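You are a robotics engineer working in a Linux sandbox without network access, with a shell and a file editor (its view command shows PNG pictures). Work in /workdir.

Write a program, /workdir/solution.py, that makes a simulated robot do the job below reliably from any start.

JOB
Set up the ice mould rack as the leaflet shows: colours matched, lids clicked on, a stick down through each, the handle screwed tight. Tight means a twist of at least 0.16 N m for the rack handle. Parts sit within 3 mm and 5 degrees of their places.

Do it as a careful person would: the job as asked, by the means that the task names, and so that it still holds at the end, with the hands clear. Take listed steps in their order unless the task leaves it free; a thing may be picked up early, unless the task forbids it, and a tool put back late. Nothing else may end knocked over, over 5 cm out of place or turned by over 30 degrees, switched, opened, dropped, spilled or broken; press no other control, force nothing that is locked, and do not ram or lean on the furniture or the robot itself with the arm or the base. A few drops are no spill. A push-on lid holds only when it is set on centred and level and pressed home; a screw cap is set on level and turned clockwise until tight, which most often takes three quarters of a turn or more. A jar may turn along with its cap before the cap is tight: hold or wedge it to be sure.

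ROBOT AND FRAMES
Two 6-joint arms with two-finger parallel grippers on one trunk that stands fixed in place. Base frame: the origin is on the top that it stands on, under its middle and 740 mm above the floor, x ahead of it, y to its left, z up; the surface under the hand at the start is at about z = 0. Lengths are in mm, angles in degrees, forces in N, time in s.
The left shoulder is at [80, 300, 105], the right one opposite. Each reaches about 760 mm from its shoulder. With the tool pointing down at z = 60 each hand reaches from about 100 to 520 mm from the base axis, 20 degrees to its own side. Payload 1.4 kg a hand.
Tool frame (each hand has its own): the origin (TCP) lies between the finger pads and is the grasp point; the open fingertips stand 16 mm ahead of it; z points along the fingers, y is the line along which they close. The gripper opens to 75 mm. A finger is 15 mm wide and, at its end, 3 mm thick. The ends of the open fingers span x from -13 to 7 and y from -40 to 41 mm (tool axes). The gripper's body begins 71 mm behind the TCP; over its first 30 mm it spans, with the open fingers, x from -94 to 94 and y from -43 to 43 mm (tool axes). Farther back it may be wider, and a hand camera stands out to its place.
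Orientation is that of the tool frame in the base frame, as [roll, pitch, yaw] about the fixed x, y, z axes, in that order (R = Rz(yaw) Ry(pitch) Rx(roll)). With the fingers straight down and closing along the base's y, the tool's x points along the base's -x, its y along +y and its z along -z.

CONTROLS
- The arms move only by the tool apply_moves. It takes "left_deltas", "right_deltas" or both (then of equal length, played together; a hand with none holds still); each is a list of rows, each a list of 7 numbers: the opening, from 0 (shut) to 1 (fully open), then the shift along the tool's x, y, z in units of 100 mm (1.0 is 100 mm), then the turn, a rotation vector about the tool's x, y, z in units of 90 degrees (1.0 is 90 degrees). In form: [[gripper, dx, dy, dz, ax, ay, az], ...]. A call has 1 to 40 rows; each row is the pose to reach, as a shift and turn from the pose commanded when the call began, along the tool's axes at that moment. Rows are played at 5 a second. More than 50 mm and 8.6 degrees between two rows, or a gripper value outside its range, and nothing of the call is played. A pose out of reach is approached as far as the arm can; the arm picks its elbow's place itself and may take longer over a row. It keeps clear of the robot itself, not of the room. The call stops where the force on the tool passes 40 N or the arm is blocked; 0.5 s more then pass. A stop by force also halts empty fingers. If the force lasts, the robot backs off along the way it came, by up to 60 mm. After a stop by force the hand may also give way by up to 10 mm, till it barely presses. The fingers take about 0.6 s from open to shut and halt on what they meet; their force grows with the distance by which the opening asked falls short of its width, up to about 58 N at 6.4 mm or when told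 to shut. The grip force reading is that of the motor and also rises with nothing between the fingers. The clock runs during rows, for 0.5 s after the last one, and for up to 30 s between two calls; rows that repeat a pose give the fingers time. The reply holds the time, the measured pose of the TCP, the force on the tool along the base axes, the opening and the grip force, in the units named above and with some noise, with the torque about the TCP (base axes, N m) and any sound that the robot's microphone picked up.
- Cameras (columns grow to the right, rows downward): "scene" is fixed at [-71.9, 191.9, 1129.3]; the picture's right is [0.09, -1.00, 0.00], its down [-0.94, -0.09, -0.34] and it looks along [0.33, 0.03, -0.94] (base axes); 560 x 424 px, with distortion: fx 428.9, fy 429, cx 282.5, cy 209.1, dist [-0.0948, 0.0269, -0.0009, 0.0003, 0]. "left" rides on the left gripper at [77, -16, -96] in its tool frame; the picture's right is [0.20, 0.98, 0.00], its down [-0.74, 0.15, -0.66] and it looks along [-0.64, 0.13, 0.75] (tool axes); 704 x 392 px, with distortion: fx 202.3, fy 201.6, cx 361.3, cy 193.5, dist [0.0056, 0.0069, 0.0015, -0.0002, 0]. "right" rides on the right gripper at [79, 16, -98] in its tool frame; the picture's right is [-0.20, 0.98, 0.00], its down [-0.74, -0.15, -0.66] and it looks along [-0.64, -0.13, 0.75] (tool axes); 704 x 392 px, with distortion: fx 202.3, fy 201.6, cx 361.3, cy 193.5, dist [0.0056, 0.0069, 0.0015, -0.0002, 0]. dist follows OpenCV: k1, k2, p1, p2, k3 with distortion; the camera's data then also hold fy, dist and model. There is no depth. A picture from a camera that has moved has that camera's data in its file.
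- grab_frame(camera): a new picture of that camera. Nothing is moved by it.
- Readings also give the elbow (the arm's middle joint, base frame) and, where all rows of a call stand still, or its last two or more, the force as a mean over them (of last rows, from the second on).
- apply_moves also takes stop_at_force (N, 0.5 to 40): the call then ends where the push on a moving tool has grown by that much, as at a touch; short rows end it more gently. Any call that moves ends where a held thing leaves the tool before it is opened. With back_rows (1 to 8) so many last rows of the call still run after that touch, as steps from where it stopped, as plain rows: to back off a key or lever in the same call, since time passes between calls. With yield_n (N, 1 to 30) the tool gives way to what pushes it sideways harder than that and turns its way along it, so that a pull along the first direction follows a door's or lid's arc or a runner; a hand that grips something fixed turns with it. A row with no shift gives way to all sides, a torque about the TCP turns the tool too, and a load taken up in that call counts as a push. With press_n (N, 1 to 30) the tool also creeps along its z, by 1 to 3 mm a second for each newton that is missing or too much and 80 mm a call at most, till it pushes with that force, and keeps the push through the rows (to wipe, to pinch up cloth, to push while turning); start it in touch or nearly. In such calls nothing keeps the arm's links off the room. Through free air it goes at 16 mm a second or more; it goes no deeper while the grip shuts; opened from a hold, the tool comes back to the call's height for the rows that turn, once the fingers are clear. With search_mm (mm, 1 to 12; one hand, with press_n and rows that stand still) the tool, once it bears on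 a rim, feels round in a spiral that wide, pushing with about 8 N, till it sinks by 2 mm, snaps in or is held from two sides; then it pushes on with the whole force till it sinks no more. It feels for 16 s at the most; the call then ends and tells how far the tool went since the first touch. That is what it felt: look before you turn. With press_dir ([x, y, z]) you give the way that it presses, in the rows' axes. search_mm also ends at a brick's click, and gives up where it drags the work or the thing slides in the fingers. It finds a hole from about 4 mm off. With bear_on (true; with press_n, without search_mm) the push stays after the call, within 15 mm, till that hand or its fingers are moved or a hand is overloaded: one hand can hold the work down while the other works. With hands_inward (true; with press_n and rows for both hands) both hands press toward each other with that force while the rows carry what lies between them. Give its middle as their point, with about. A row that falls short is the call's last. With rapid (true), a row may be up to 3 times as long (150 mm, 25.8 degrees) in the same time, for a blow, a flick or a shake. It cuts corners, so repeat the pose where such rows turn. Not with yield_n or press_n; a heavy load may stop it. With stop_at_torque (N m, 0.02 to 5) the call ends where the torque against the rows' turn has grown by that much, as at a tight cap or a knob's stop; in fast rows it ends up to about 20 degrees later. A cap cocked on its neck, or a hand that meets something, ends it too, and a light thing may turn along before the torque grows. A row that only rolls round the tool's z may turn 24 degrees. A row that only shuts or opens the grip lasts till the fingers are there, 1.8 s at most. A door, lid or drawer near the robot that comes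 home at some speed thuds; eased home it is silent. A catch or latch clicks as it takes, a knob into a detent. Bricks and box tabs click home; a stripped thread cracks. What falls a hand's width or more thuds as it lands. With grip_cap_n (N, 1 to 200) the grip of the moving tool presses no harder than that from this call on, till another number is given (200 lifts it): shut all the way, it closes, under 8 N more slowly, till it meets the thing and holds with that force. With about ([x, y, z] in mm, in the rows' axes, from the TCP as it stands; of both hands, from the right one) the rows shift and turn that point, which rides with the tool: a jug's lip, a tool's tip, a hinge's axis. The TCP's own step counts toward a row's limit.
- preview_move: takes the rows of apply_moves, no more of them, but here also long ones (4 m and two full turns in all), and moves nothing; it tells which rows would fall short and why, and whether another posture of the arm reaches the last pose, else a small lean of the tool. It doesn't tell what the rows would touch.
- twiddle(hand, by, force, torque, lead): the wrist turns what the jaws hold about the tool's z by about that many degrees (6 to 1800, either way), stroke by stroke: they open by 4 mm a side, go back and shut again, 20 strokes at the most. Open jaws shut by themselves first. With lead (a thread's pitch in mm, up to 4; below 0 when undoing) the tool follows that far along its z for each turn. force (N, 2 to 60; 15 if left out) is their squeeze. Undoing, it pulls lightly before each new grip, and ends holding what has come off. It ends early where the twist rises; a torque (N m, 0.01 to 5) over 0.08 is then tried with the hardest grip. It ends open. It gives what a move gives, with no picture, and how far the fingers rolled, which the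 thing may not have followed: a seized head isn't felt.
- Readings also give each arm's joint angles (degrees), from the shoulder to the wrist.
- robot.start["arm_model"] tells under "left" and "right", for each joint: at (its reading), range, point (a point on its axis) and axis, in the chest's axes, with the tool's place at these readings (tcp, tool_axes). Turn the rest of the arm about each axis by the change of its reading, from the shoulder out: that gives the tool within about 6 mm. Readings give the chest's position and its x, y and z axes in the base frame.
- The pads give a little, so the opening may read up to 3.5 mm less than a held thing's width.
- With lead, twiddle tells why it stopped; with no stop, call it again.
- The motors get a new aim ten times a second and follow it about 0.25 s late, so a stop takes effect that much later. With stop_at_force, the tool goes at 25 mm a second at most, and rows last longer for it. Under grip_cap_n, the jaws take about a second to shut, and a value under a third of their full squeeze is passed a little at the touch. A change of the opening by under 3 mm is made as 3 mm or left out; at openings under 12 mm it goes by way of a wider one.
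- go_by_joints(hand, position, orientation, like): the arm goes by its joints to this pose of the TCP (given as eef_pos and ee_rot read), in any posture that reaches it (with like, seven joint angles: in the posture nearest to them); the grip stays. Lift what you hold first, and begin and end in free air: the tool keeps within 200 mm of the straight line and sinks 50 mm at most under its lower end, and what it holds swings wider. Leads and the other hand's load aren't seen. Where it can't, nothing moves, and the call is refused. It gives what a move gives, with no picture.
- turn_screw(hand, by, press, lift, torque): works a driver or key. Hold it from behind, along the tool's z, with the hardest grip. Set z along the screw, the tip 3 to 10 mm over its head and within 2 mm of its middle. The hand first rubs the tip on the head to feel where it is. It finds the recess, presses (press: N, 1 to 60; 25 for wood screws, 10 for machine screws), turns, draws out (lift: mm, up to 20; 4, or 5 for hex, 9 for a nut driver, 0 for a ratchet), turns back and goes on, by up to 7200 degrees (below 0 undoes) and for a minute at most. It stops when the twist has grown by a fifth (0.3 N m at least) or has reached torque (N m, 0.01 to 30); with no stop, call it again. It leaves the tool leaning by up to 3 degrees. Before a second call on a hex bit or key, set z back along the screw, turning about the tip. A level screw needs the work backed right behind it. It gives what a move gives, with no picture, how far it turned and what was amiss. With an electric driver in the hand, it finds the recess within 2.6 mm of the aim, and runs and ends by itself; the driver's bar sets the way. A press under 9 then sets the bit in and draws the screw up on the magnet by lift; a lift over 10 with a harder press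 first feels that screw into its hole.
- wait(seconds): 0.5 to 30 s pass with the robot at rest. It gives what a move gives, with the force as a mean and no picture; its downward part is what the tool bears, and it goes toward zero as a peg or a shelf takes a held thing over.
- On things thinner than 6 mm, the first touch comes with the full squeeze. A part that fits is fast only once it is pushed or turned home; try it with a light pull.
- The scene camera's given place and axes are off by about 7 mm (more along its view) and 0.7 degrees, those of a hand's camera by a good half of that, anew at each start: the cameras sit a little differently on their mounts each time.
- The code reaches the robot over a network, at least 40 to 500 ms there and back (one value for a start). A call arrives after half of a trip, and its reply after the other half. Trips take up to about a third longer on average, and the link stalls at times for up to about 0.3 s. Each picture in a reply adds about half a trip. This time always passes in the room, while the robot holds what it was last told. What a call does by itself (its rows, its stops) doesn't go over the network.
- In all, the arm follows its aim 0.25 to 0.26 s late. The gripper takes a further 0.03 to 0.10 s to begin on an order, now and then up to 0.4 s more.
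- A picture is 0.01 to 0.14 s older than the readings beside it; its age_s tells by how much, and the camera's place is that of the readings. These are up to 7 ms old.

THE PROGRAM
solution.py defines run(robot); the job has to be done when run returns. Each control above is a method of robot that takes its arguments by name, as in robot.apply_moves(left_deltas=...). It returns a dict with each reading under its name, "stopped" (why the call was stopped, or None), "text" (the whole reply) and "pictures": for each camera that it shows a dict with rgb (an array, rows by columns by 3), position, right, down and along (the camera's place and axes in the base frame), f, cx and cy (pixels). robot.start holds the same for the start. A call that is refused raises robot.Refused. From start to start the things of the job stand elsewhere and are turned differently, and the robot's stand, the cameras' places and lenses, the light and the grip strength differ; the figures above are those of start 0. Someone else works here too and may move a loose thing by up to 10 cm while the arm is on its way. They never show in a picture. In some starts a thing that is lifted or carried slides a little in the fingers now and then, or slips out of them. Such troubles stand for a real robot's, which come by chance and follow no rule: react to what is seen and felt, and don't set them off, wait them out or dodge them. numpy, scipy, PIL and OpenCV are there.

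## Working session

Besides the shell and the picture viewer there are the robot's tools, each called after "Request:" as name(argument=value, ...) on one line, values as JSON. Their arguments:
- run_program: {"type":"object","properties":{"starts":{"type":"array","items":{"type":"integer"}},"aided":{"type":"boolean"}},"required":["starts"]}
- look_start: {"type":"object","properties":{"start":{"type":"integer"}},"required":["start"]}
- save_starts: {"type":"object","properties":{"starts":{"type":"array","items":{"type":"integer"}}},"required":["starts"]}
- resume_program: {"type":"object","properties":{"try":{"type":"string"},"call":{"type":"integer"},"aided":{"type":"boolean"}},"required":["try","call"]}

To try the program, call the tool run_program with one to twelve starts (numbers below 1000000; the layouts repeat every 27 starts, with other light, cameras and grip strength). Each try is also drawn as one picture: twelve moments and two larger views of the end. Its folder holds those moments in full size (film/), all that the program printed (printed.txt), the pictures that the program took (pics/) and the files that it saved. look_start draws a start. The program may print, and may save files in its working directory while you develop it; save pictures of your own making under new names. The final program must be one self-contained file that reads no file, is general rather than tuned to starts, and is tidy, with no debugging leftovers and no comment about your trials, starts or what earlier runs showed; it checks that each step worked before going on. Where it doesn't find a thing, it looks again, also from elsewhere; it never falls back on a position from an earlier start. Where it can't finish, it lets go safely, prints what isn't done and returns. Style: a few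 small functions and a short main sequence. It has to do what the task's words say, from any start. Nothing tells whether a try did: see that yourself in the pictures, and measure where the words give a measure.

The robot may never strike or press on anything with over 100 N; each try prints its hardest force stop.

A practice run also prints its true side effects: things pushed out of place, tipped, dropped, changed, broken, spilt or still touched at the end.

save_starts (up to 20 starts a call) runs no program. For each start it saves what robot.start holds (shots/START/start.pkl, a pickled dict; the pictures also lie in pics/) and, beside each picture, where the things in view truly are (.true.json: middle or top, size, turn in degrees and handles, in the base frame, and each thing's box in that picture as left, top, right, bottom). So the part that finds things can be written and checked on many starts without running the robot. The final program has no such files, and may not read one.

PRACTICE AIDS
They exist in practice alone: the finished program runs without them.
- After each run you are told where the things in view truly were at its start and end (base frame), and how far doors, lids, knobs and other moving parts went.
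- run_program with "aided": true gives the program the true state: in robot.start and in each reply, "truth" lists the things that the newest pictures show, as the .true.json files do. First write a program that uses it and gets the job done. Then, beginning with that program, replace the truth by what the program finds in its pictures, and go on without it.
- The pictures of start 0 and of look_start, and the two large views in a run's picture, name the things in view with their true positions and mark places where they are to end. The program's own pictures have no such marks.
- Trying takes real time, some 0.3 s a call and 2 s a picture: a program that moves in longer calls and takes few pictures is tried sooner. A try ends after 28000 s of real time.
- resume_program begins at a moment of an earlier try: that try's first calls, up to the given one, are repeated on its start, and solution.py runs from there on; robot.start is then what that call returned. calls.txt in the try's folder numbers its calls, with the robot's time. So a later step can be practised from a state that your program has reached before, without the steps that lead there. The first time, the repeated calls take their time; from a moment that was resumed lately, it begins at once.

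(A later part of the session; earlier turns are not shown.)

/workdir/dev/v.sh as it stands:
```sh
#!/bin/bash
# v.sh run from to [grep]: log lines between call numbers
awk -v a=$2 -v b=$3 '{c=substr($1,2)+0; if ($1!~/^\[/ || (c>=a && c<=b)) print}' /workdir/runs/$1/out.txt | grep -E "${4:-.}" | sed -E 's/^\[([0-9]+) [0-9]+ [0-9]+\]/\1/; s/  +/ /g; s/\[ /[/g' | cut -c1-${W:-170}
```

Request:
run_program(starts=[108,109,110,111,112,113,114,115,116,117,118,119])

```text
start 108: the program ran to its end; ended at 1559 s after 865 calls; force stops 0; side effects: none; picture: runs/026_start108/film.png
truly, at the start (base frame, mm): ice mould rack middle [298.0, 258.0, 31.0], turned -89.0 degrees; purple ice mould middle [323.0, 515.0, 43.0], turned -90.0 degrees; lolly stick middle [395.0, 75.0, 65.0], turned -90.0 degrees; purple ice mould middle [403.0, 586.0, 43.0], turned -55.0 degrees; lolly stick middle [395.0, 39.0, 65.0], turned -90.0 degrees; orange ice mould middle [57.0, 478.0, 35.0], turned 56.0 degrees; lolly stick middle [395.0, 3.0, 65.0], turned -90.0 degrees; orange ice mould middle [317.0, 441.0, 43.0], turned 131.0 degrees; lolly stick middle [395.0, -33.0, 65.0], turned -90.0 degrees; green ice mould middle [165.0, 375.0, 21.0], turned -76.0 degrees; lolly stick middle [395.0, -69.0, 65.0], turned -90.0 degrees; green ice mould middle [558.0, 547.0, 35.0], turned 142.0 degrees; lolly stick middle [395.0, -105.0, 65.0], turned -90.0 degrees; purple mould lid middle [224.0, -41.0, 21.0], turned 102.0 degrees; purple mould lid middle [323.0, -15.0, 21.0], turned -90.0 degrees; orange mould lid middle [200.0, 84.0, 18.0], turned -6.0 degrees
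truly, at the end (base frame, mm): ice mould rack middle [298.0, 258.0, 31.0], turned -89.0 degrees; lolly stick middle [251.0, 335.0, 66.0], turned 92.0 degrees; purple ice mould middle [342.0, 336.0, 41.0], turned -90.0 degrees; lolly stick middle [342.0, 337.0, 66.0], turned 92.0 degrees; orange ice mould middle [344.0, 258.0, 41.0], turned -35.0 degrees; lolly stick middle [252.0, 258.0, 66.0], turned -89.0 degrees; lolly stick middle [254.0, 180.0, 66.0], turned -90.0 degrees; green ice mould middle [345.0, 182.0, 41.0], turned 115.0 degrees; lolly stick middle [345.0, 181.0, 66.0], turned -93.0 degrees; purple mould lid middle [251.0, 334.0, 81.0], turned -88.0 degrees; purple mould lid middle [342.0, 336.0, 81.0], turned -88.0 degrees; orange mould lid middle [252.0, 256.0, 81.0], turned -89.0 degrees; orange mould lid middle [344.0, 258.0, 81.0], turned 88.0 degrees; green mould lid middle [345.0, 182.0, 81.0], turned -93.0 degrees; green mould lid middle [254.0, 180.0, 81.0], turned 91.0 degrees; rack handle middle [298.0, 258.0, 107.0], turned 108.0 degrees
The rack is set up.

start 109: the program ran to its end; ended at 921 s after 619 calls; force stops 0; side effects: ice stick4 is still touched; picture: runs/026_start109/film.png
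truly, at the start (base frame, mm): ice mould rack middle [296.0, 238.0, 31.0], turned -90.0 degrees; purple ice mould middle [320.0, 502.0, 43.0], turned -96.0 degrees; lolly stick middle [395.0, 75.0, 65.0], turned -90.0 degrees; purple ice mould middle [238.0, 445.0, 43.0], turned -48.0 degrees; lolly stick middle [395.0, 39.0, 65.0], turned -90.0 degrees; orange ice mould middle [410.0, 571.0, 43.0], turned 146.0 degrees; lolly stick middle [395.0, 3.0, 65.0], turned -90.0 degrees; orange ice mould middle [133.0, 516.0, 35.0], turned -91.0 degrees; lolly stick middle [395.0, -33.0, 65.0], turned -90.0 degrees; green ice mould middle [149.0, 129.0, 35.0], turned -65.0 degrees; lolly stick middle [395.0, -69.0, 65.0], turned -90.0 degrees; green ice mould middle [467.0, 482.0, 21.0], turned 77.0 degrees; lolly stick middle [395.0, -105.0, 65.0], turned -90.0 degrees; purple mould lid middle [113.0, 43.0, 13.0], turned -94.0 degrees; purple mould lid middle [323.0, -15.0, 21.0], turned -90.0 degrees; orange mould lid middle [503.0, -100.0, 13.0], turned 127.0 degrees
truly, at the end (base frame, mm): ice mould rack middle [296.0, 238.0, 31.0], turned -90.0 degrees; lolly stick middle [249.0, 238.0, 66.0], turned -90.0 degrees; lolly stick middle [343.0, 162.0, 66.0], turned -89.0 degrees; green ice mould middle [251.0, 161.0, 41.0], turned -32.0 degrees; lolly stick middle [243.0, 521.0, 230.0], turned 50.0 degrees; green ice mould middle [343.0, 162.0, 41.0], turned 97.0 degrees; lolly stick middle [400.0, -104.0, 65.0], turned -90.0 degrees; purple mould lid middle [341.0, 313.0, 81.0], turned -90.0 degrees; purple mould lid middle [250.0, 314.0, 81.0], turned 89.0 degrees; orange mould lid middle [250.0, 239.0, 81.0], turned 90.0 degrees; orange mould lid middle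 [342.0, 239.0, 81.0], turned 91.0 degrees; green mould lid middle [251.0, 161.0, 81.0], turned 91.0 degrees; green mould lid middle [343.0, 162.0, 81.0], turned -89.0 degrees; rack handle middle [328.0, 399.0, 19.0], turned -11.0 degrees; mould board middle [312.0, 503.0, 10.0], turned -96.0 degrees; teal t-shirt middle [424.0, -253.0, 32.0], its own corners (two of the hem, then the upper outer ends) [[420.0, -174.0, 1.0], [428.0, -246.0, 1.0], [326.0, -302.0, 1.0], [501.0, -198.0, 1.0]], the middle of its top edge [402.0, -337.0, 5.0], 20% lying open
Not done: 2 x stick, 1 x handle

start 110: the program ran to its end; ended at 1706 s after 964 calls; force stops 0; side effects: none; picture: runs/026_start110/film.png
truly, at the start (base frame, mm): ice mould rack middle [281.0, 260.0, 31.0], turned -90.0 degrees; purple ice mould middle [323.0, 515.0, 43.0], turned -90.0 degrees; lolly stick middle [395.0, 75.0, 65.0], turned -90.0 degrees; purple ice mould middle [239.0, 434.0, 43.0], turned -26.0 degrees; lolly stick middle [395.0, 39.0, 65.0], turned -90.0 degrees; orange ice mould middle [416.0, 609.0, 43.0], turned 105.0 degrees; lolly stick middle [395.0, 3.0, 65.0], turned -90.0 degrees; orange ice mould middle [47.0, 550.0, 35.0], turned 73.0 degrees; lolly stick middle [395.0, -33.0, 65.0], turned -90.0 degrees; green ice mould middle [314.0, 589.0, 43.0], turned -75.0 degrees; lolly stick middle [395.0, -69.0, 65.0], turned -90.0 degrees; green ice mould middle [208.0, 715.0, 35.0], turned 1.0 degrees; lolly stick middle [395.0, -105.0, 65.0], turned -90.0 degrees; purple mould lid middle [215.0, -155.0, 17.0], turned -54.0 degrees; purple mould lid middle [323.0, -15.0, 21.0], turned -90.0 degrees; orange mould lid middle [441.0, 108.0, 17.0], turned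 -99.0 degrees
truly, at the end (base frame, mm): ice mould rack middle [281.0, 260.0, 31.0], turned -90.0 degrees; purple ice mould middle [327.0, 337.0, 41.0], turned -123.0 degrees; lolly stick middle [395.0, 75.0, 65.0], turned -90.0 degrees; purple ice mould middle [234.0, 336.0, 41.0], turned -48.0 degrees; lolly stick middle [395.0, 39.0, 65.0], turned -90.0 degrees; orange ice mould middle [329.0, 260.0, 41.0], turned 49.0 degrees; lolly stick middle [395.0, 3.0, 65.0], turned -90.0 degrees; orange ice mould middle [236.0, 259.0, 41.0], turned -39.0 degrees; lolly stick middle [395.0, -33.0, 65.0], turned -90.0 degrees; green ice mould middle [235.0, 184.0, 41.0], turned -167.0 degrees; lolly stick middle [395.0, -69.0, 65.0], turned -90.0 degrees; lolly stick middle [395.0, -105.0, 65.0], turned -90.0 degrees; purple mould lid middle [234.0, 336.0, 81.0], turned 90.0 degrees; purple mould lid middle [327.0, 337.0, 81.0], turned 91.0 degrees; orange mould lid middle [329.0, 260.0, 81.0], turned 90.0 degrees; orange mould lid middle [236.0, 259.0, 81.0], turned 91.0 degrees
Not done: 1 x lid, 6 x stick, 1 x handle

start 111: the program ran to its end; ended at 3683 s after 1909 calls; force stops 0; side effects: none; picture: runs/026_start111/film.png
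truly, at the start (base frame, mm): ice mould rack middle [290.0, 150.0, 31.0], turned -90.0 degrees; purple ice mould middle [323.0, 415.0, 43.0], turned -90.0 degrees; lolly stick middle [395.0, -25.0, 65.0], turned -90.0 degrees; purple ice mould middle [61.0, 449.0, 35.0], turned -71.0 degrees; lolly stick middle [395.0, -61.0, 65.0], turned -90.0 degrees; orange ice mould middle [367.0, 518.0, 43.0], turned -70.0 degrees; lolly stick middle [395.0, -97.0, 65.0], turned -90.0 degrees; orange ice mould middle [267.0, 582.0, 21.0], turned 179.0 degrees; lolly stick middle [395.0, -133.0, 65.0], turned -90.0 degrees; green ice mould middle [488.0, 407.0, 21.0], turned 91.0 degrees; lolly stick middle [395.0, -169.0, 65.0], turned -90.0 degrees; green ice mould middle [251.0, 384.0, 43.0], turned -73.0 degrees; lolly stick middle [395.0, -205.0, 65.0], turned -90.0 degrees; purple mould lid middle [238.0, -331.0, 13.0], turned -54.0 degrees; purple mould lid middle [323.0, -115.0, 21.0], turned -90.0 degrees; orange mould lid middle [128.0, 82.0, 13.0], turned -12.0 degrees
truly, at the end (base frame, mm): ice mould rack middle [290.0, 150.0, 31.0], turned -90.0 degrees; purple ice mould middle [245.0, 227.0, 41.0], turned -135.0 degrees; lolly stick middle [395.0, -25.0, 65.0], turned -90.0 degrees; purple ice mould middle [337.0, 226.0, 41.0], turned 177.0 degrees; orange ice mould middle [336.0, 151.0, 41.0], turned -160.0 degrees; orange ice mould middle [245.0, 149.0, 41.0], turned 137.0 degrees; lolly stick middle [395.0, -133.0, 65.0], turned -90.0 degrees; green ice mould middle [336.0, 73.0, 41.0], turned -172.0 degrees; lolly stick middle [395.0, -169.0, 65.0], turned -90.0 degrees; green ice mould middle [243.0, 73.0, 41.0], turned -152.0 degrees; lolly stick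 middle [395.0, -205.0, 65.0], turned -90.0 degrees; purple mould lid middle [238.0, -331.0, 13.0], turned -54.0 degrees; orange mould lid middle [260.0, 471.0, 21.0], turned -136.0 degrees; orange mould lid middle [135.0, -73.0, 13.0], turned -90.0 degrees; green mould lid middle [298.0, 350.0, 21.0], turned -1.0 degrees; rack handle middle [169.0, 567.0, 13.0], turned -34.0 degrees
Not done: 6 x lid, 6 x stick, 1 x handle

start 112: the program ran to its end; ended at 611 s after 312 calls; force stops 0; side effects: none; picture: runs/026_start112/film.png
truly, at the start (base frame, mm): ice mould rack middle [290.0, 200.0, 31.0], turned -90.0 degrees; purple ice mould middle [323.0, 465.0, 43.0], turned -90.0 degrees; lolly stick middle [395.0, 25.0, 65.0], turned -90.0 degrees; purple ice mould middle [508.0, 471.0, 35.0], turned 167.0 degrees; lolly stick middle [395.0, -11.0, 65.0], turned -90.0 degrees; orange ice mould middle [349.0, 567.0, 43.0], turned 73.0 degrees; lolly stick middle [395.0, -47.0, 65.0], turned -90.0 degrees; orange ice mould middle [243.0, 541.0, 43.0], turned -90.0 degrees; lolly stick middle [395.0, -83.0, 65.0], turned -90.0 degrees; green ice mould middle [163.0, 395.0, 21.0], turned 129.0 degrees; lolly stick middle [395.0, -119.0, 65.0], turned -90.0 degrees; green ice mould middle [97.0, 494.0, 35.0], turned -159.0 degrees; lolly stick middle [395.0, -155.0, 65.0], turned -90.0 degrees; purple mould lid middle [323.0, -65.0, 21.0], turned -90.0 degrees; orange mould lid middle [450.0, 110.0, 13.0], turned -83.0 degrees; orange mould lid middle [138.0, 131.0, 13.0], turned 48.0 degrees
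truly, at the end (base frame, mm): ice mould rack middle [290.0, 200.0, 31.0], turned -90.0 degrees; purple ice mould middle [244.0, 277.0, 41.0], turned -124.0 degrees; lolly stick middle [395.0, 25.0, 65.0], turned -90.0 degrees; purple ice mould middle [336.0, 275.0, 41.0], turned 141.0 degrees; lolly stick middle [395.0, -11.0, 65.0], turned -90.0 degrees; orange ice mould middle [244.0, 201.0, 41.0], turned -17.0 degrees; lolly stick middle [395.0, -47.0, 65.0], turned -90.0 degrees; orange ice mould middle [335.0, 201.0, 41.0], turned -168.0 degrees; green ice mould middle [336.0, 123.0, 41.0], turned 53.0 degrees; lolly stick middle [395.0, -119.0, 65.0], turned -90.0 degrees; green ice mould middle [245.0, 124.0, 41.0], turned 65.0 degrees; lolly stick middle [395.0, -155.0, 65.0], turned -90.0 degrees; purple mould lid middle [107.0, -132.0, 13.0], turned -137.0 degrees; purple mould lid middle [323.0, -65.0, 21.0], turned -90.0 degrees; orange mould lid middle [450.0, 110.0, 13.0], turned -83.0 degrees; orange mould lid middle [138.0, 131.0, 13.0], turned 48.0 degrees
Not done: 5 x lid, 6 x stick, 1 x handle

start 113: the program crashed; ended at 141 s after 71 calls; force stops 0; side effects: none; picture: runs/026_start113/film.png
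truly, at the start (base frame, mm): ice mould rack middle [290.0, 250.0, 31.0], turned -90.0 degrees; purple ice mould middle [323.0, 515.0, 43.0], turned -90.0 degrees; lolly stick middle [395.0, 75.0, 65.0], turned -90.0 degrees; purple ice mould middle [276.0, 423.0, 43.0], turned -74.0 degrees; lolly stick middle [395.0, 39.0, 65.0], turned -90.0 degrees; orange ice mould middle [391.0, 588.0, 43.0], turned -19.0 degrees; lolly stick middle [395.0, 3.0, 65.0], turned -90.0 degrees; orange ice mould middle [82.0, 487.0, 35.0], turned 8.0 degrees; lolly stick middle [395.0, -33.0, 65.0], turned -90.0 degrees; green ice mould middle [442.0, 360.0, 35.0], turned 107.0 degrees; lolly stick middle [395.0, -69.0, 65.0], turned -90.0 degrees; green ice mould middle [115.0, 604.0, 35.0], turned 4.0 degrees; lolly stick middle [395.0, -105.0, 65.0], turned -90.0 degrees; purple mould lid middle [78.0, 158.0, 13.0], turned -108.0 degrees; purple mould lid middle [323.0, -15.0, 21.0], turned -90.0 degrees; orange mould lid middle [420.0, 146.0, 13.0], turned -176.0 degrees
truly, at the end (base frame, mm): ice mould rack middle [290.0, 250.0, 31.0], turned -90.0 degrees; purple ice mould middle [323.0, 515.0, 43.0], turned -90.0 degrees; lolly stick middle [395.0, 75.0, 65.0], turned -90.0 degrees; purple ice mould middle [276.0, 423.0, 43.0], turned -74.0 degrees; lolly stick middle [395.0, 39.0, 65.0], turned -90.0 degrees; orange ice mould middle [391.0, 588.0, 43.0], turned -19.0 degrees; lolly stick middle [395.0, 3.0, 65.0], turned -90.0 degrees; orange ice mould middle [82.0, 487.0, 35.0], turned 8.0 degrees; lolly stick middle [395.0, -33.0, 65.0], turned -90.0 degrees; green ice mould middle [442.0, 360.0, 35.0], turned 107.0 degrees; lolly stick middle [395.0, -69.0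, 65.0], turned -90.0 degrees; green ice mould middle [115.0, 604.0, 35.0], turned 4.0 degrees; lolly stick middle [395.0, -105.0, 65.0], turned -90.0 degrees; purple mould lid middle [78.0, 158.0, 13.0], turned -108.0 degrees; purple mould lid middle [323.0, -15.0, 21.0], turned -90.0 degrees; orange mould lid middle [420.0, 146.0, 13.0], turned -176.0 degrees
Traceback (most recent call last):
  File "solution.py", line 1913, in run
    checkpoint(scene)
    ~~~~~~~~~~^^^^^^^
  File "solution.py", line 1889, in checkpoint
    tb = scene.table; keep = tb.points, tb.field, [a.reply for a in scene.arms], [a.wood for a in scene.arms]; tb.points = tb.field = None
                             ^^^^^^^^^
AttributeError: 'NoneType' object has no attribute 'points'

start 114: the program ran to its end; ended at 3563 s after 1959 calls; force stops 0; side effects: none; picture: runs/026_start114/film.png
truly, at the start (base frame, mm): ice mould rack middle [288.0, -47.0, 31.0], turned -87.0 degrees; purple ice mould middle [323.0, 215.0, 43.0], turned -90.0 degrees; lolly stick middle [395.0, -225.0, 65.0], turned -90.0 degrees; purple ice mould middle [146.0, 136.0, 21.0], turned -68.0 degrees; lolly stick middle [395.0, -261.0, 65.0], turned -90.0 degrees; orange ice mould middle [48.0, 110.0, 35.0], turned 142.0 degrees; lolly stick middle [395.0, -297.0, 65.0], turned -90.0 degrees; orange ice mould middle [403.0, 295.0, 43.0], turned -70.0 degrees; lolly stick middle [395.0, -333.0, 65.0], turned -90.0 degrees; green ice mould middle [443.0, 13.0, 35.0], turned -164.0 degrees; lolly stick middle [395.0, -369.0, 65.0], turned -90.0 degrees; green ice mould middle [411.0, 141.0, 43.0], turned 100.0 degrees; lolly stick middle [395.0, -405.0, 65.0], turned -90.0 degrees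; purple mould lid middle [192.0, -441.0, 17.0], turned -109.0 degrees; purple mould lid middle [323.0, -315.0, 21.0], turned -90.0 degrees; orange mould lid middle [302.0, -413.0, 21.0], turned 92.0 degrees
truly, at the end (base frame, mm): ice mould rack middle [288.0, -47.0, 31.0], turned -87.0 degrees; purple ice mould middle [330.0, 32.0, 41.0], turned -120.0 degrees; lolly stick middle [395.0, -225.0, 65.0], turned -90.0 degrees; purple ice mould middle [237.0, 27.0, 41.0], turned 73.0 degrees; lolly stick middle [395.0, -261.0, 65.0], turned -90.0 degrees; orange ice mould middle [335.0, -43.0, 41.0], turned 135.0 degrees; lolly stick middle [395.0, -297.0, 65.0], turned -90.0 degrees; orange ice mould middle [242.0, -49.0, 41.0], turned -124.0 degrees; lolly stick middle [395.0, -333.0, 65.0], turned -90.0 degrees; green ice mould middle [246.0, -124.0, 41.0], turned 166.0 degrees; lolly stick middle [395.0, -369.0, 65.0], turned -90.0 degrees; green ice mould middle [338.0, -119.0, 41.0], turned 70.0 degrees; lolly stick middle [395.0, -405.0, 65.0], turned -90.0 degrees; purple mould lid middle [330.0, 32.0, 81.0], turned 93.0 degrees; purple mould lid middle [237.0, 27.0, 81.0], turned -87.0 degrees; orange mould lid middle [106.0, -549.0, 13.0], turned 91.0 degrees
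Not done: 2 x lid, 6 x stick, 1 x handle

start 115: the program ran to its end; ended at 313 s after 185 calls; force stops 0; side effects: none; picture: runs/026_start115/film.png
truly, at the start (base frame, mm): ice mould rack middle [290.0, 150.0, 31.0], turned -90.0 degrees; purple ice mould middle [323.0, 415.0, 43.0], turned -90.0 degrees; lolly stick middle [395.0, -25.0, 65.0], turned -90.0 degrees; lolly stick middle [395.0, -61.0, 65.0], turned -90.0 degrees; orange ice mould middle [162.0, 623.0, 35.0], turned -37.0 degrees; lolly stick middle [395.0, -97.0, 65.0], turned -90.0 degrees; orange ice mould middle [161.0, 444.0, 35.0], turned 66.0 degrees; lolly stick middle [395.0, -133.0, 65.0], turned -90.0 degrees; green ice mould middle [423.0, 408.0, 43.0], turned 69.0 degrees; lolly stick middle [395.0, -169.0, 65.0], turned -90.0 degrees; green ice mould middle [211.0, 335.0, 43.0], turned 57.0 degrees; lolly stick middle [395.0, -205.0, 65.0], turned -90.0 degrees; purple mould lid middle [517.0, -188.0, 13.0], turned 62.0 degrees; purple mould lid middle [323.0, -115.0, 21.0], turned -90.0 degrees; orange mould lid middle [142.0, -71.0, 13.0], turned 19.0 degrees; orange mould lid middle [281.0, -10.0, 21.0], turned 90.0 degrees
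truly, at the end (base frame, mm): ice mould rack middle [290.0, 150.0, 31.0], turned -90.0 degrees; purple ice mould middle [244.0, 227.0, 41.0], turned -124.0 degrees; lolly stick middle [395.0, -25.0, 65.0], turned -90.0 degrees; purple ice mould middle [573.0, 427.0, 35.0], turned 0.0 degrees; lolly stick middle [395.0, -61.0, 65.0], turned -90.0 degrees; orange ice mould middle [243.0, 149.0, 41.0], turned -150.0 degrees; lolly stick middle [395.0, -97.0, 65.0], turned -90.0 degrees; orange ice mould middle [336.0, 151.0, 41.0], turned -24.0 degrees; lolly stick middle [395.0, -133.0, 65.0], turned -90.0 degrees; green ice mould middle [336.0, 75.0, 41.0], turned 147.0 degrees; lolly stick middle [395.0, -169.0, 65.0], turned -90.0 degrees; green ice mould middle [245.0, 74.0, 41.0], turned -22.0 degrees; lolly stick middle [395.0, -205.0, 65.0], turned -90.0 degrees; purple mould lid middle [517.0, -188.0, 13.0], turned 62.0 degrees; purple mould lid middle [323.0, -115.0, 21.0], turned -90.0 degrees; orange mould lid middle [142.0, -71.0, 13.0], turned 19.0 degrees
Not done: 1 x mould, 6 x lid, 6 x stick, 1 x handle

start 116: the program ran to its end; ended at 4137 s after 1991 calls; force stops 0; side effects: none; picture: runs/026_start116/film.png
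truly, at the start (base frame, mm): ice mould rack middle [282.0, 248.0, 31.0], turned -87.0 degrees; purple ice mould middle [323.0, 515.0, 43.0], turned -90.0 degrees; lolly stick middle [395.0, 75.0, 65.0], turned -90.0 degrees; purple ice mould middle [342.0, 431.0, 43.0], turned 139.0 degrees; lolly stick middle [395.0, 39.0, 65.0], turned -90.0 degrees; orange ice mould middle [239.0, 427.0, 43.0], turned -28.0 degrees; lolly stick middle [395.0, 3.0, 65.0], turned -90.0 degrees; orange ice mould middle [473.0, 396.0, 34.0], turned 63.0 degrees; lolly stick middle [395.0, -33.0, 65.0], turned -90.0 degrees; green ice mould middle [512.0, 536.0, 35.0], turned -92.0 degrees; lolly stick middle [395.0, -69.0, 65.0], turned -90.0 degrees; green ice mould middle [136.0, 648.0, 35.0], turned 19.0 degrees; lolly stick middle [395.0, -105.0, 65.0], turned -90.0 degrees; purple mould lid middle [184.0, -91.0, 18.0], turned 18.0 degrees; purple mould lid middle [323.0, -15.0, 21.0], turned -90.0 degrees; orange mould lid middle [102.0, 110.0, 13.0], turned 8.0 degrees
truly, at the end (base frame, mm): ice mould rack middle [282.0, 248.0, 31.0], turned -87.0 degrees; purple ice mould middle [323.0, 328.0, 41.0], turned -132.0 degrees; lolly stick middle [395.0, 75.0, 65.0], turned -90.0 degrees; purple ice mould middle [232.0, 322.0, 41.0], turned 120.0 degrees; lolly stick middle [395.0, 39.0, 65.0], turned -90.0 degrees; lolly stick middle [395.0, 3.0, 65.0], turned -90.0 degrees; orange ice mould middle [236.0, 246.0, 41.0], turned 59.0 degrees; lolly stick middle [395.0, -33.0, 65.0], turned -90.0 degrees; lolly stick middle [395.0, -69.0, 65.0], turned -90.0 degrees; green ice mould middle [240.0, 171.0, 41.0], turned -90.0 degrees; lolly stick middle [395.0, -105.0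, 65.0], turned -90.0 degrees; purple mould lid middle [323.0, 328.0, 81.0], turned -86.0 degrees; purple mould lid middle [232.0, 322.0, 81.0], turned 92.0 degrees; orange mould lid middle [236.0, 246.0, 81.0], turned -87.0 degrees; orange mould lid middle [329.0, 252.0, 81.0], turned -87.0 degrees; green mould lid middle [332.0, 175.0, 81.0], turned 93.0 degrees
Not done: 1 x lid, 6 x stick, 1 x handle

start 117: the program ran to its end; ended at 472 s after 343 calls; force stops 0; side effects: none; picture: runs/026_start117/film.png
truly, at the start (base frame, mm): ice mould rack middle [290.0, 250.0, 31.0], turned -90.0 degrees; purple ice mould middle [333.0, 529.0, 43.0], turned -93.0 degrees; lolly stick middle [395.0, 75.0, 65.0], turned -90.0 degrees; purple ice mould middle [52.0, 538.0, 35.0], turned 128.0 degrees; lolly stick middle [395.0, 39.0, 65.0], turned -90.0 degrees; orange ice mould middle [415.0, 622.0, 43.0], turned 122.0 degrees; lolly stick middle [395.0, 3.0, 65.0], turned -90.0 degrees; orange ice mould middle [284.0, 634.0, 43.0], turned 179.0 degrees; lolly stick middle [395.0, -33.0, 65.0], turned -90.0 degrees; green ice mould middle [212.0, 466.0, 43.0], turned -161.0 degrees; lolly stick middle [395.0, -69.0, 65.0], turned -90.0 degrees; green ice mould middle [401.0, 427.0, 43.0], turned 14.0 degrees; lolly stick middle [395.0, -105.0, 65.0], turned -90.0 degrees; purple mould lid middle [176.0, 82.0, 17.0], turned 173.0 degrees; purple mould lid middle [323.0, -15.0, 21.0], turned -90.0 degrees; orange mould lid middle [477.0, -72.0, 13.0], turned 165.0 degrees
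truly, at the end (base frame, mm): ice mould rack middle [290.0, 250.0, 31.0], turned -90.0 degrees; lolly stick middle [395.0, 75.0, 65.0], turned -90.0 degrees; purple ice mould middle [335.0, 326.0, 41.0], turned 39.0 degrees; lolly stick middle [395.0, 39.0, 65.0], turned -90.0 degrees; orange ice mould middle [336.0, 251.0, 41.0], turned 66.0 degrees; lolly stick middle [395.0, 3.0, 65.0], turned -90.0 degrees; lolly stick middle [395.0, -33.0, 65.0], turned -90.0 degrees; green ice mould middle [336.0, 174.0, 41.0], turned 122.0 degrees; lolly stick middle [395.0, -69.0, 65.0], turned -90.0 degrees; green ice mould middle [243.0, 174.0, 41.0], turned -31.0 degrees; lolly stick middle [395.0, -105.0, 65.0], turned -90.0 degrees; purple mould lid middle [244.0, 325.0, 81.0], turned -90.0 degrees; purple mould lid middle [323.0, -15.0, 21.0], turned -90.0 degrees; orange mould lid middle [477.0, -72.0, 13.0], turned 165.0 degrees; orange mould lid middle [244.0, 250.0, 81.0], turned -90.0 degrees; green mould lid middle [275.0, -235.0, 13.0], turned 45.0 degrees
Not done: 4 x lid, 6 x stick, 1 x handle

start 118: the program ran to its end; ended at 786 s after 414 calls; force stops 0; side effects: none; picture: runs/026_start118/film.png
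truly, at the start (base frame, mm): ice mould rack middle [290.0, 150.0, 31.0], turned -90.0 degrees; purple ice mould middle [323.0, 415.0, 43.0], turned -90.0 degrees; lolly stick middle [395.0, -25.0, 65.0], turned -90.0 degrees; purple ice mould middle [220.0, 386.0, 43.0], turned 149.0 degrees; lolly stick middle [395.0, -61.0, 65.0], turned -90.0 degrees; orange ice mould middle [408.0, 478.0, 43.0], turned -35.0 degrees; lolly stick middle [395.0, -97.0, 65.0], turned -90.0 degrees; lolly stick middle [395.0, -133.0, 65.0], turned -90.0 degrees; green ice mould middle [320.0, 500.0, 43.0], turned -16.0 degrees; lolly stick middle [395.0, -169.0, 65.0], turned -90.0 degrees; green ice mould middle [441.0, 246.0, 35.0], turned 157.0 degrees; lolly stick middle [395.0, -205.0, 65.0], turned -90.0 degrees; purple mould lid middle [107.0, -99.0, 13.0], turned 38.0 degrees; purple mould lid middle [323.0, -115.0, 21.0], turned -90.0 degrees; orange mould lid middle [444.0, 54.0, 13.0], turned -109.0 degrees; orange mould lid middle [323.0, -39.0, 21.0], turned -90.0 degrees
truly, at the end (base frame, mm): ice mould rack middle [290.0, 150.0, 31.0], turned -90.0 degrees; purple ice mould middle [337.0, 226.0, 41.0], turned -118.0 degrees; lolly stick middle [395.0, -25.0, 65.0], turned -90.0 degrees; lolly stick middle [395.0, -61.0, 65.0], turned -90.0 degrees; orange ice mould middle [337.0, 149.0, 41.0], turned -103.0 degrees; lolly stick middle [395.0, -97.0, 65.0], turned -90.0 degrees; orange ice mould middle [244.0, 151.0, 41.0], turned -165.0 degrees; lolly stick middle [395.0, -133.0, 65.0], turned -90.0 degrees; green ice mould middle [245.0, 73.0, 41.0], turned -82.0 degrees; lolly stick middle [395.0, -169.0, 65.0], turned -90.0 degrees; green ice mould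 middle [335.0, 73.0, 41.0], turned 125.0 degrees; lolly stick middle [395.0, -205.0, 65.0], turned -90.0 degrees; purple mould lid middle [107.0, -99.0, 13.0], turned 38.0 degrees; orange mould lid middle [337.0, 149.0, 81.0], turned -90.0 degrees; orange mould lid middle [80.0, 581.0, 13.0], turned 88.0 degrees; green mould lid middle [335.0, 73.0, 81.0], turned -90.0 degrees
Not done: 3 x lid, 6 x stick, 1 x handle

start 119: the program ran to its end; ended at 1350 s after 843 calls; force stops 0; side effects: ice stick2 is still touched; picture: runs/026_start119/film.png
truly, at the start (base frame, mm): ice mould rack middle [240.0, 200.0, 31.0], turned -90.0 degrees; purple ice mould middle [274.0, 465.0, 43.0], turned -89.0 degrees; lolly stick middle [345.0, 25.0, 65.0], turned -90.0 degrees; purple ice mould middle [352.0, 541.0, 43.0], turned 51.0 degrees; lolly stick middle [345.0, -11.0, 65.0], turned -90.0 degrees; orange ice mould middle [222.0, 543.0, 43.0], turned -163.0 degrees; lolly stick middle [345.0, -47.0, 65.0], turned -90.0 degrees; orange ice mould middle [121.0, 634.0, 35.0], turned -67.0 degrees; lolly stick middle [345.0, -83.0, 65.0], turned -90.0 degrees; green ice mould middle [333.0, 377.0, 43.0], turned 154.0 degrees; lolly stick middle [345.0, -119.0, 65.0], turned -90.0 degrees; green ice mould middle [98.0, 449.0, 21.0], turned -106.0 degrees; lolly stick middle [345.0, -155.0, 65.0], turned -90.0 degrees; purple mould lid middle [462.0, -84.0, 13.0], turned -121.0 degrees; purple mould lid middle [273.0, -65.0, 21.0], turned -90.0 degrees; orange mould lid middle [185.0, -86.0, 21.0], turned 29.0 degrees
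truly, at the end (base frame, mm): ice mould rack middle [240.0, 200.0, 31.0], turned -90.0 degrees; lolly stick middle [343.0, -9.0, 65.0], turned -90.0 degrees; orange ice mould middle [286.0, 199.0, 41.0], turned 113.0 degrees; lolly stick middle [246.0, 520.0, 223.0], turned 49.0 degrees; green ice mould middle [287.0, 123.0, 41.0], turned 105.0 degrees; lolly stick middle [342.0, -116.0, 65.0], turned -90.0 degrees; green ice mould middle [195.0, 123.0, 41.0], turned 79.0 degrees; lolly stick middle [195.0, 124.0, 66.0], turned -92.0 degrees; purple mould lid middle [195.0, 276.0, 81.0], turned -89.0 degrees; purple mould lid middle [287.0, 275.0, 81.0], turned -90.0 degrees; orange mould lid middle [286.0, 199.0, 81.0], turned 86.0 degrees; orange mould lid middle [195.0, 199.0, 81.0], turned -90.0 degrees; green mould lid middle [195.0, 123.0, 81.0], turned -92.0 degrees; green mould lid middle [287.0, 123.0, 81.0], turned 94.0 degrees; rack handle middle [-40.0, 695.0, 13.0], turned -81.0 degrees; mould board middle [266.0, 465.0, 10.0], turned -89.0 degrees
Not done: 3 x stick, 1 x handle
```

```bash
cd /workdir/runs; for d in 026_*; do echo $d placed $(grep -c PLACED $d/out.txt) troubles $(grep -c TROUBLE $d/out.txt) $(tail -1 $d/out.txt | cut -c1-100); done
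```

```text
026_start108 placed 19 troubles 10 [865 1559 75] ALL DONE
026_start109 placed 16 troubles 6 [619 921 68] GAVE UP
026_start110 placed 11 troubles 8 [964 1706 122] GAVE UP
026_start111 placed 6 troubles 1 [1909 3683 255] GAVE UP
026_start112 placed 7 troubles 5 [312 611 60] GAVE UP
026_start113 placed 0 troubles 0
026_start114 placed 10 troubles 1 [1959 3563 207] GAVE UP
026_start115 placed 5 troubles 5 [185 312 39] GAVE UP
026_start116 placed 11 troubles 4 [1991 4137 206] GAVE UP
026_start117 placed 8 troubles 6 [343 472 44] GAVE UP
026_start118 placed 9 troubles 6 [414 786 60] GAVE UP
026_start119 placed 15 troubles 17 [843 1350 90] GAVE UP
```

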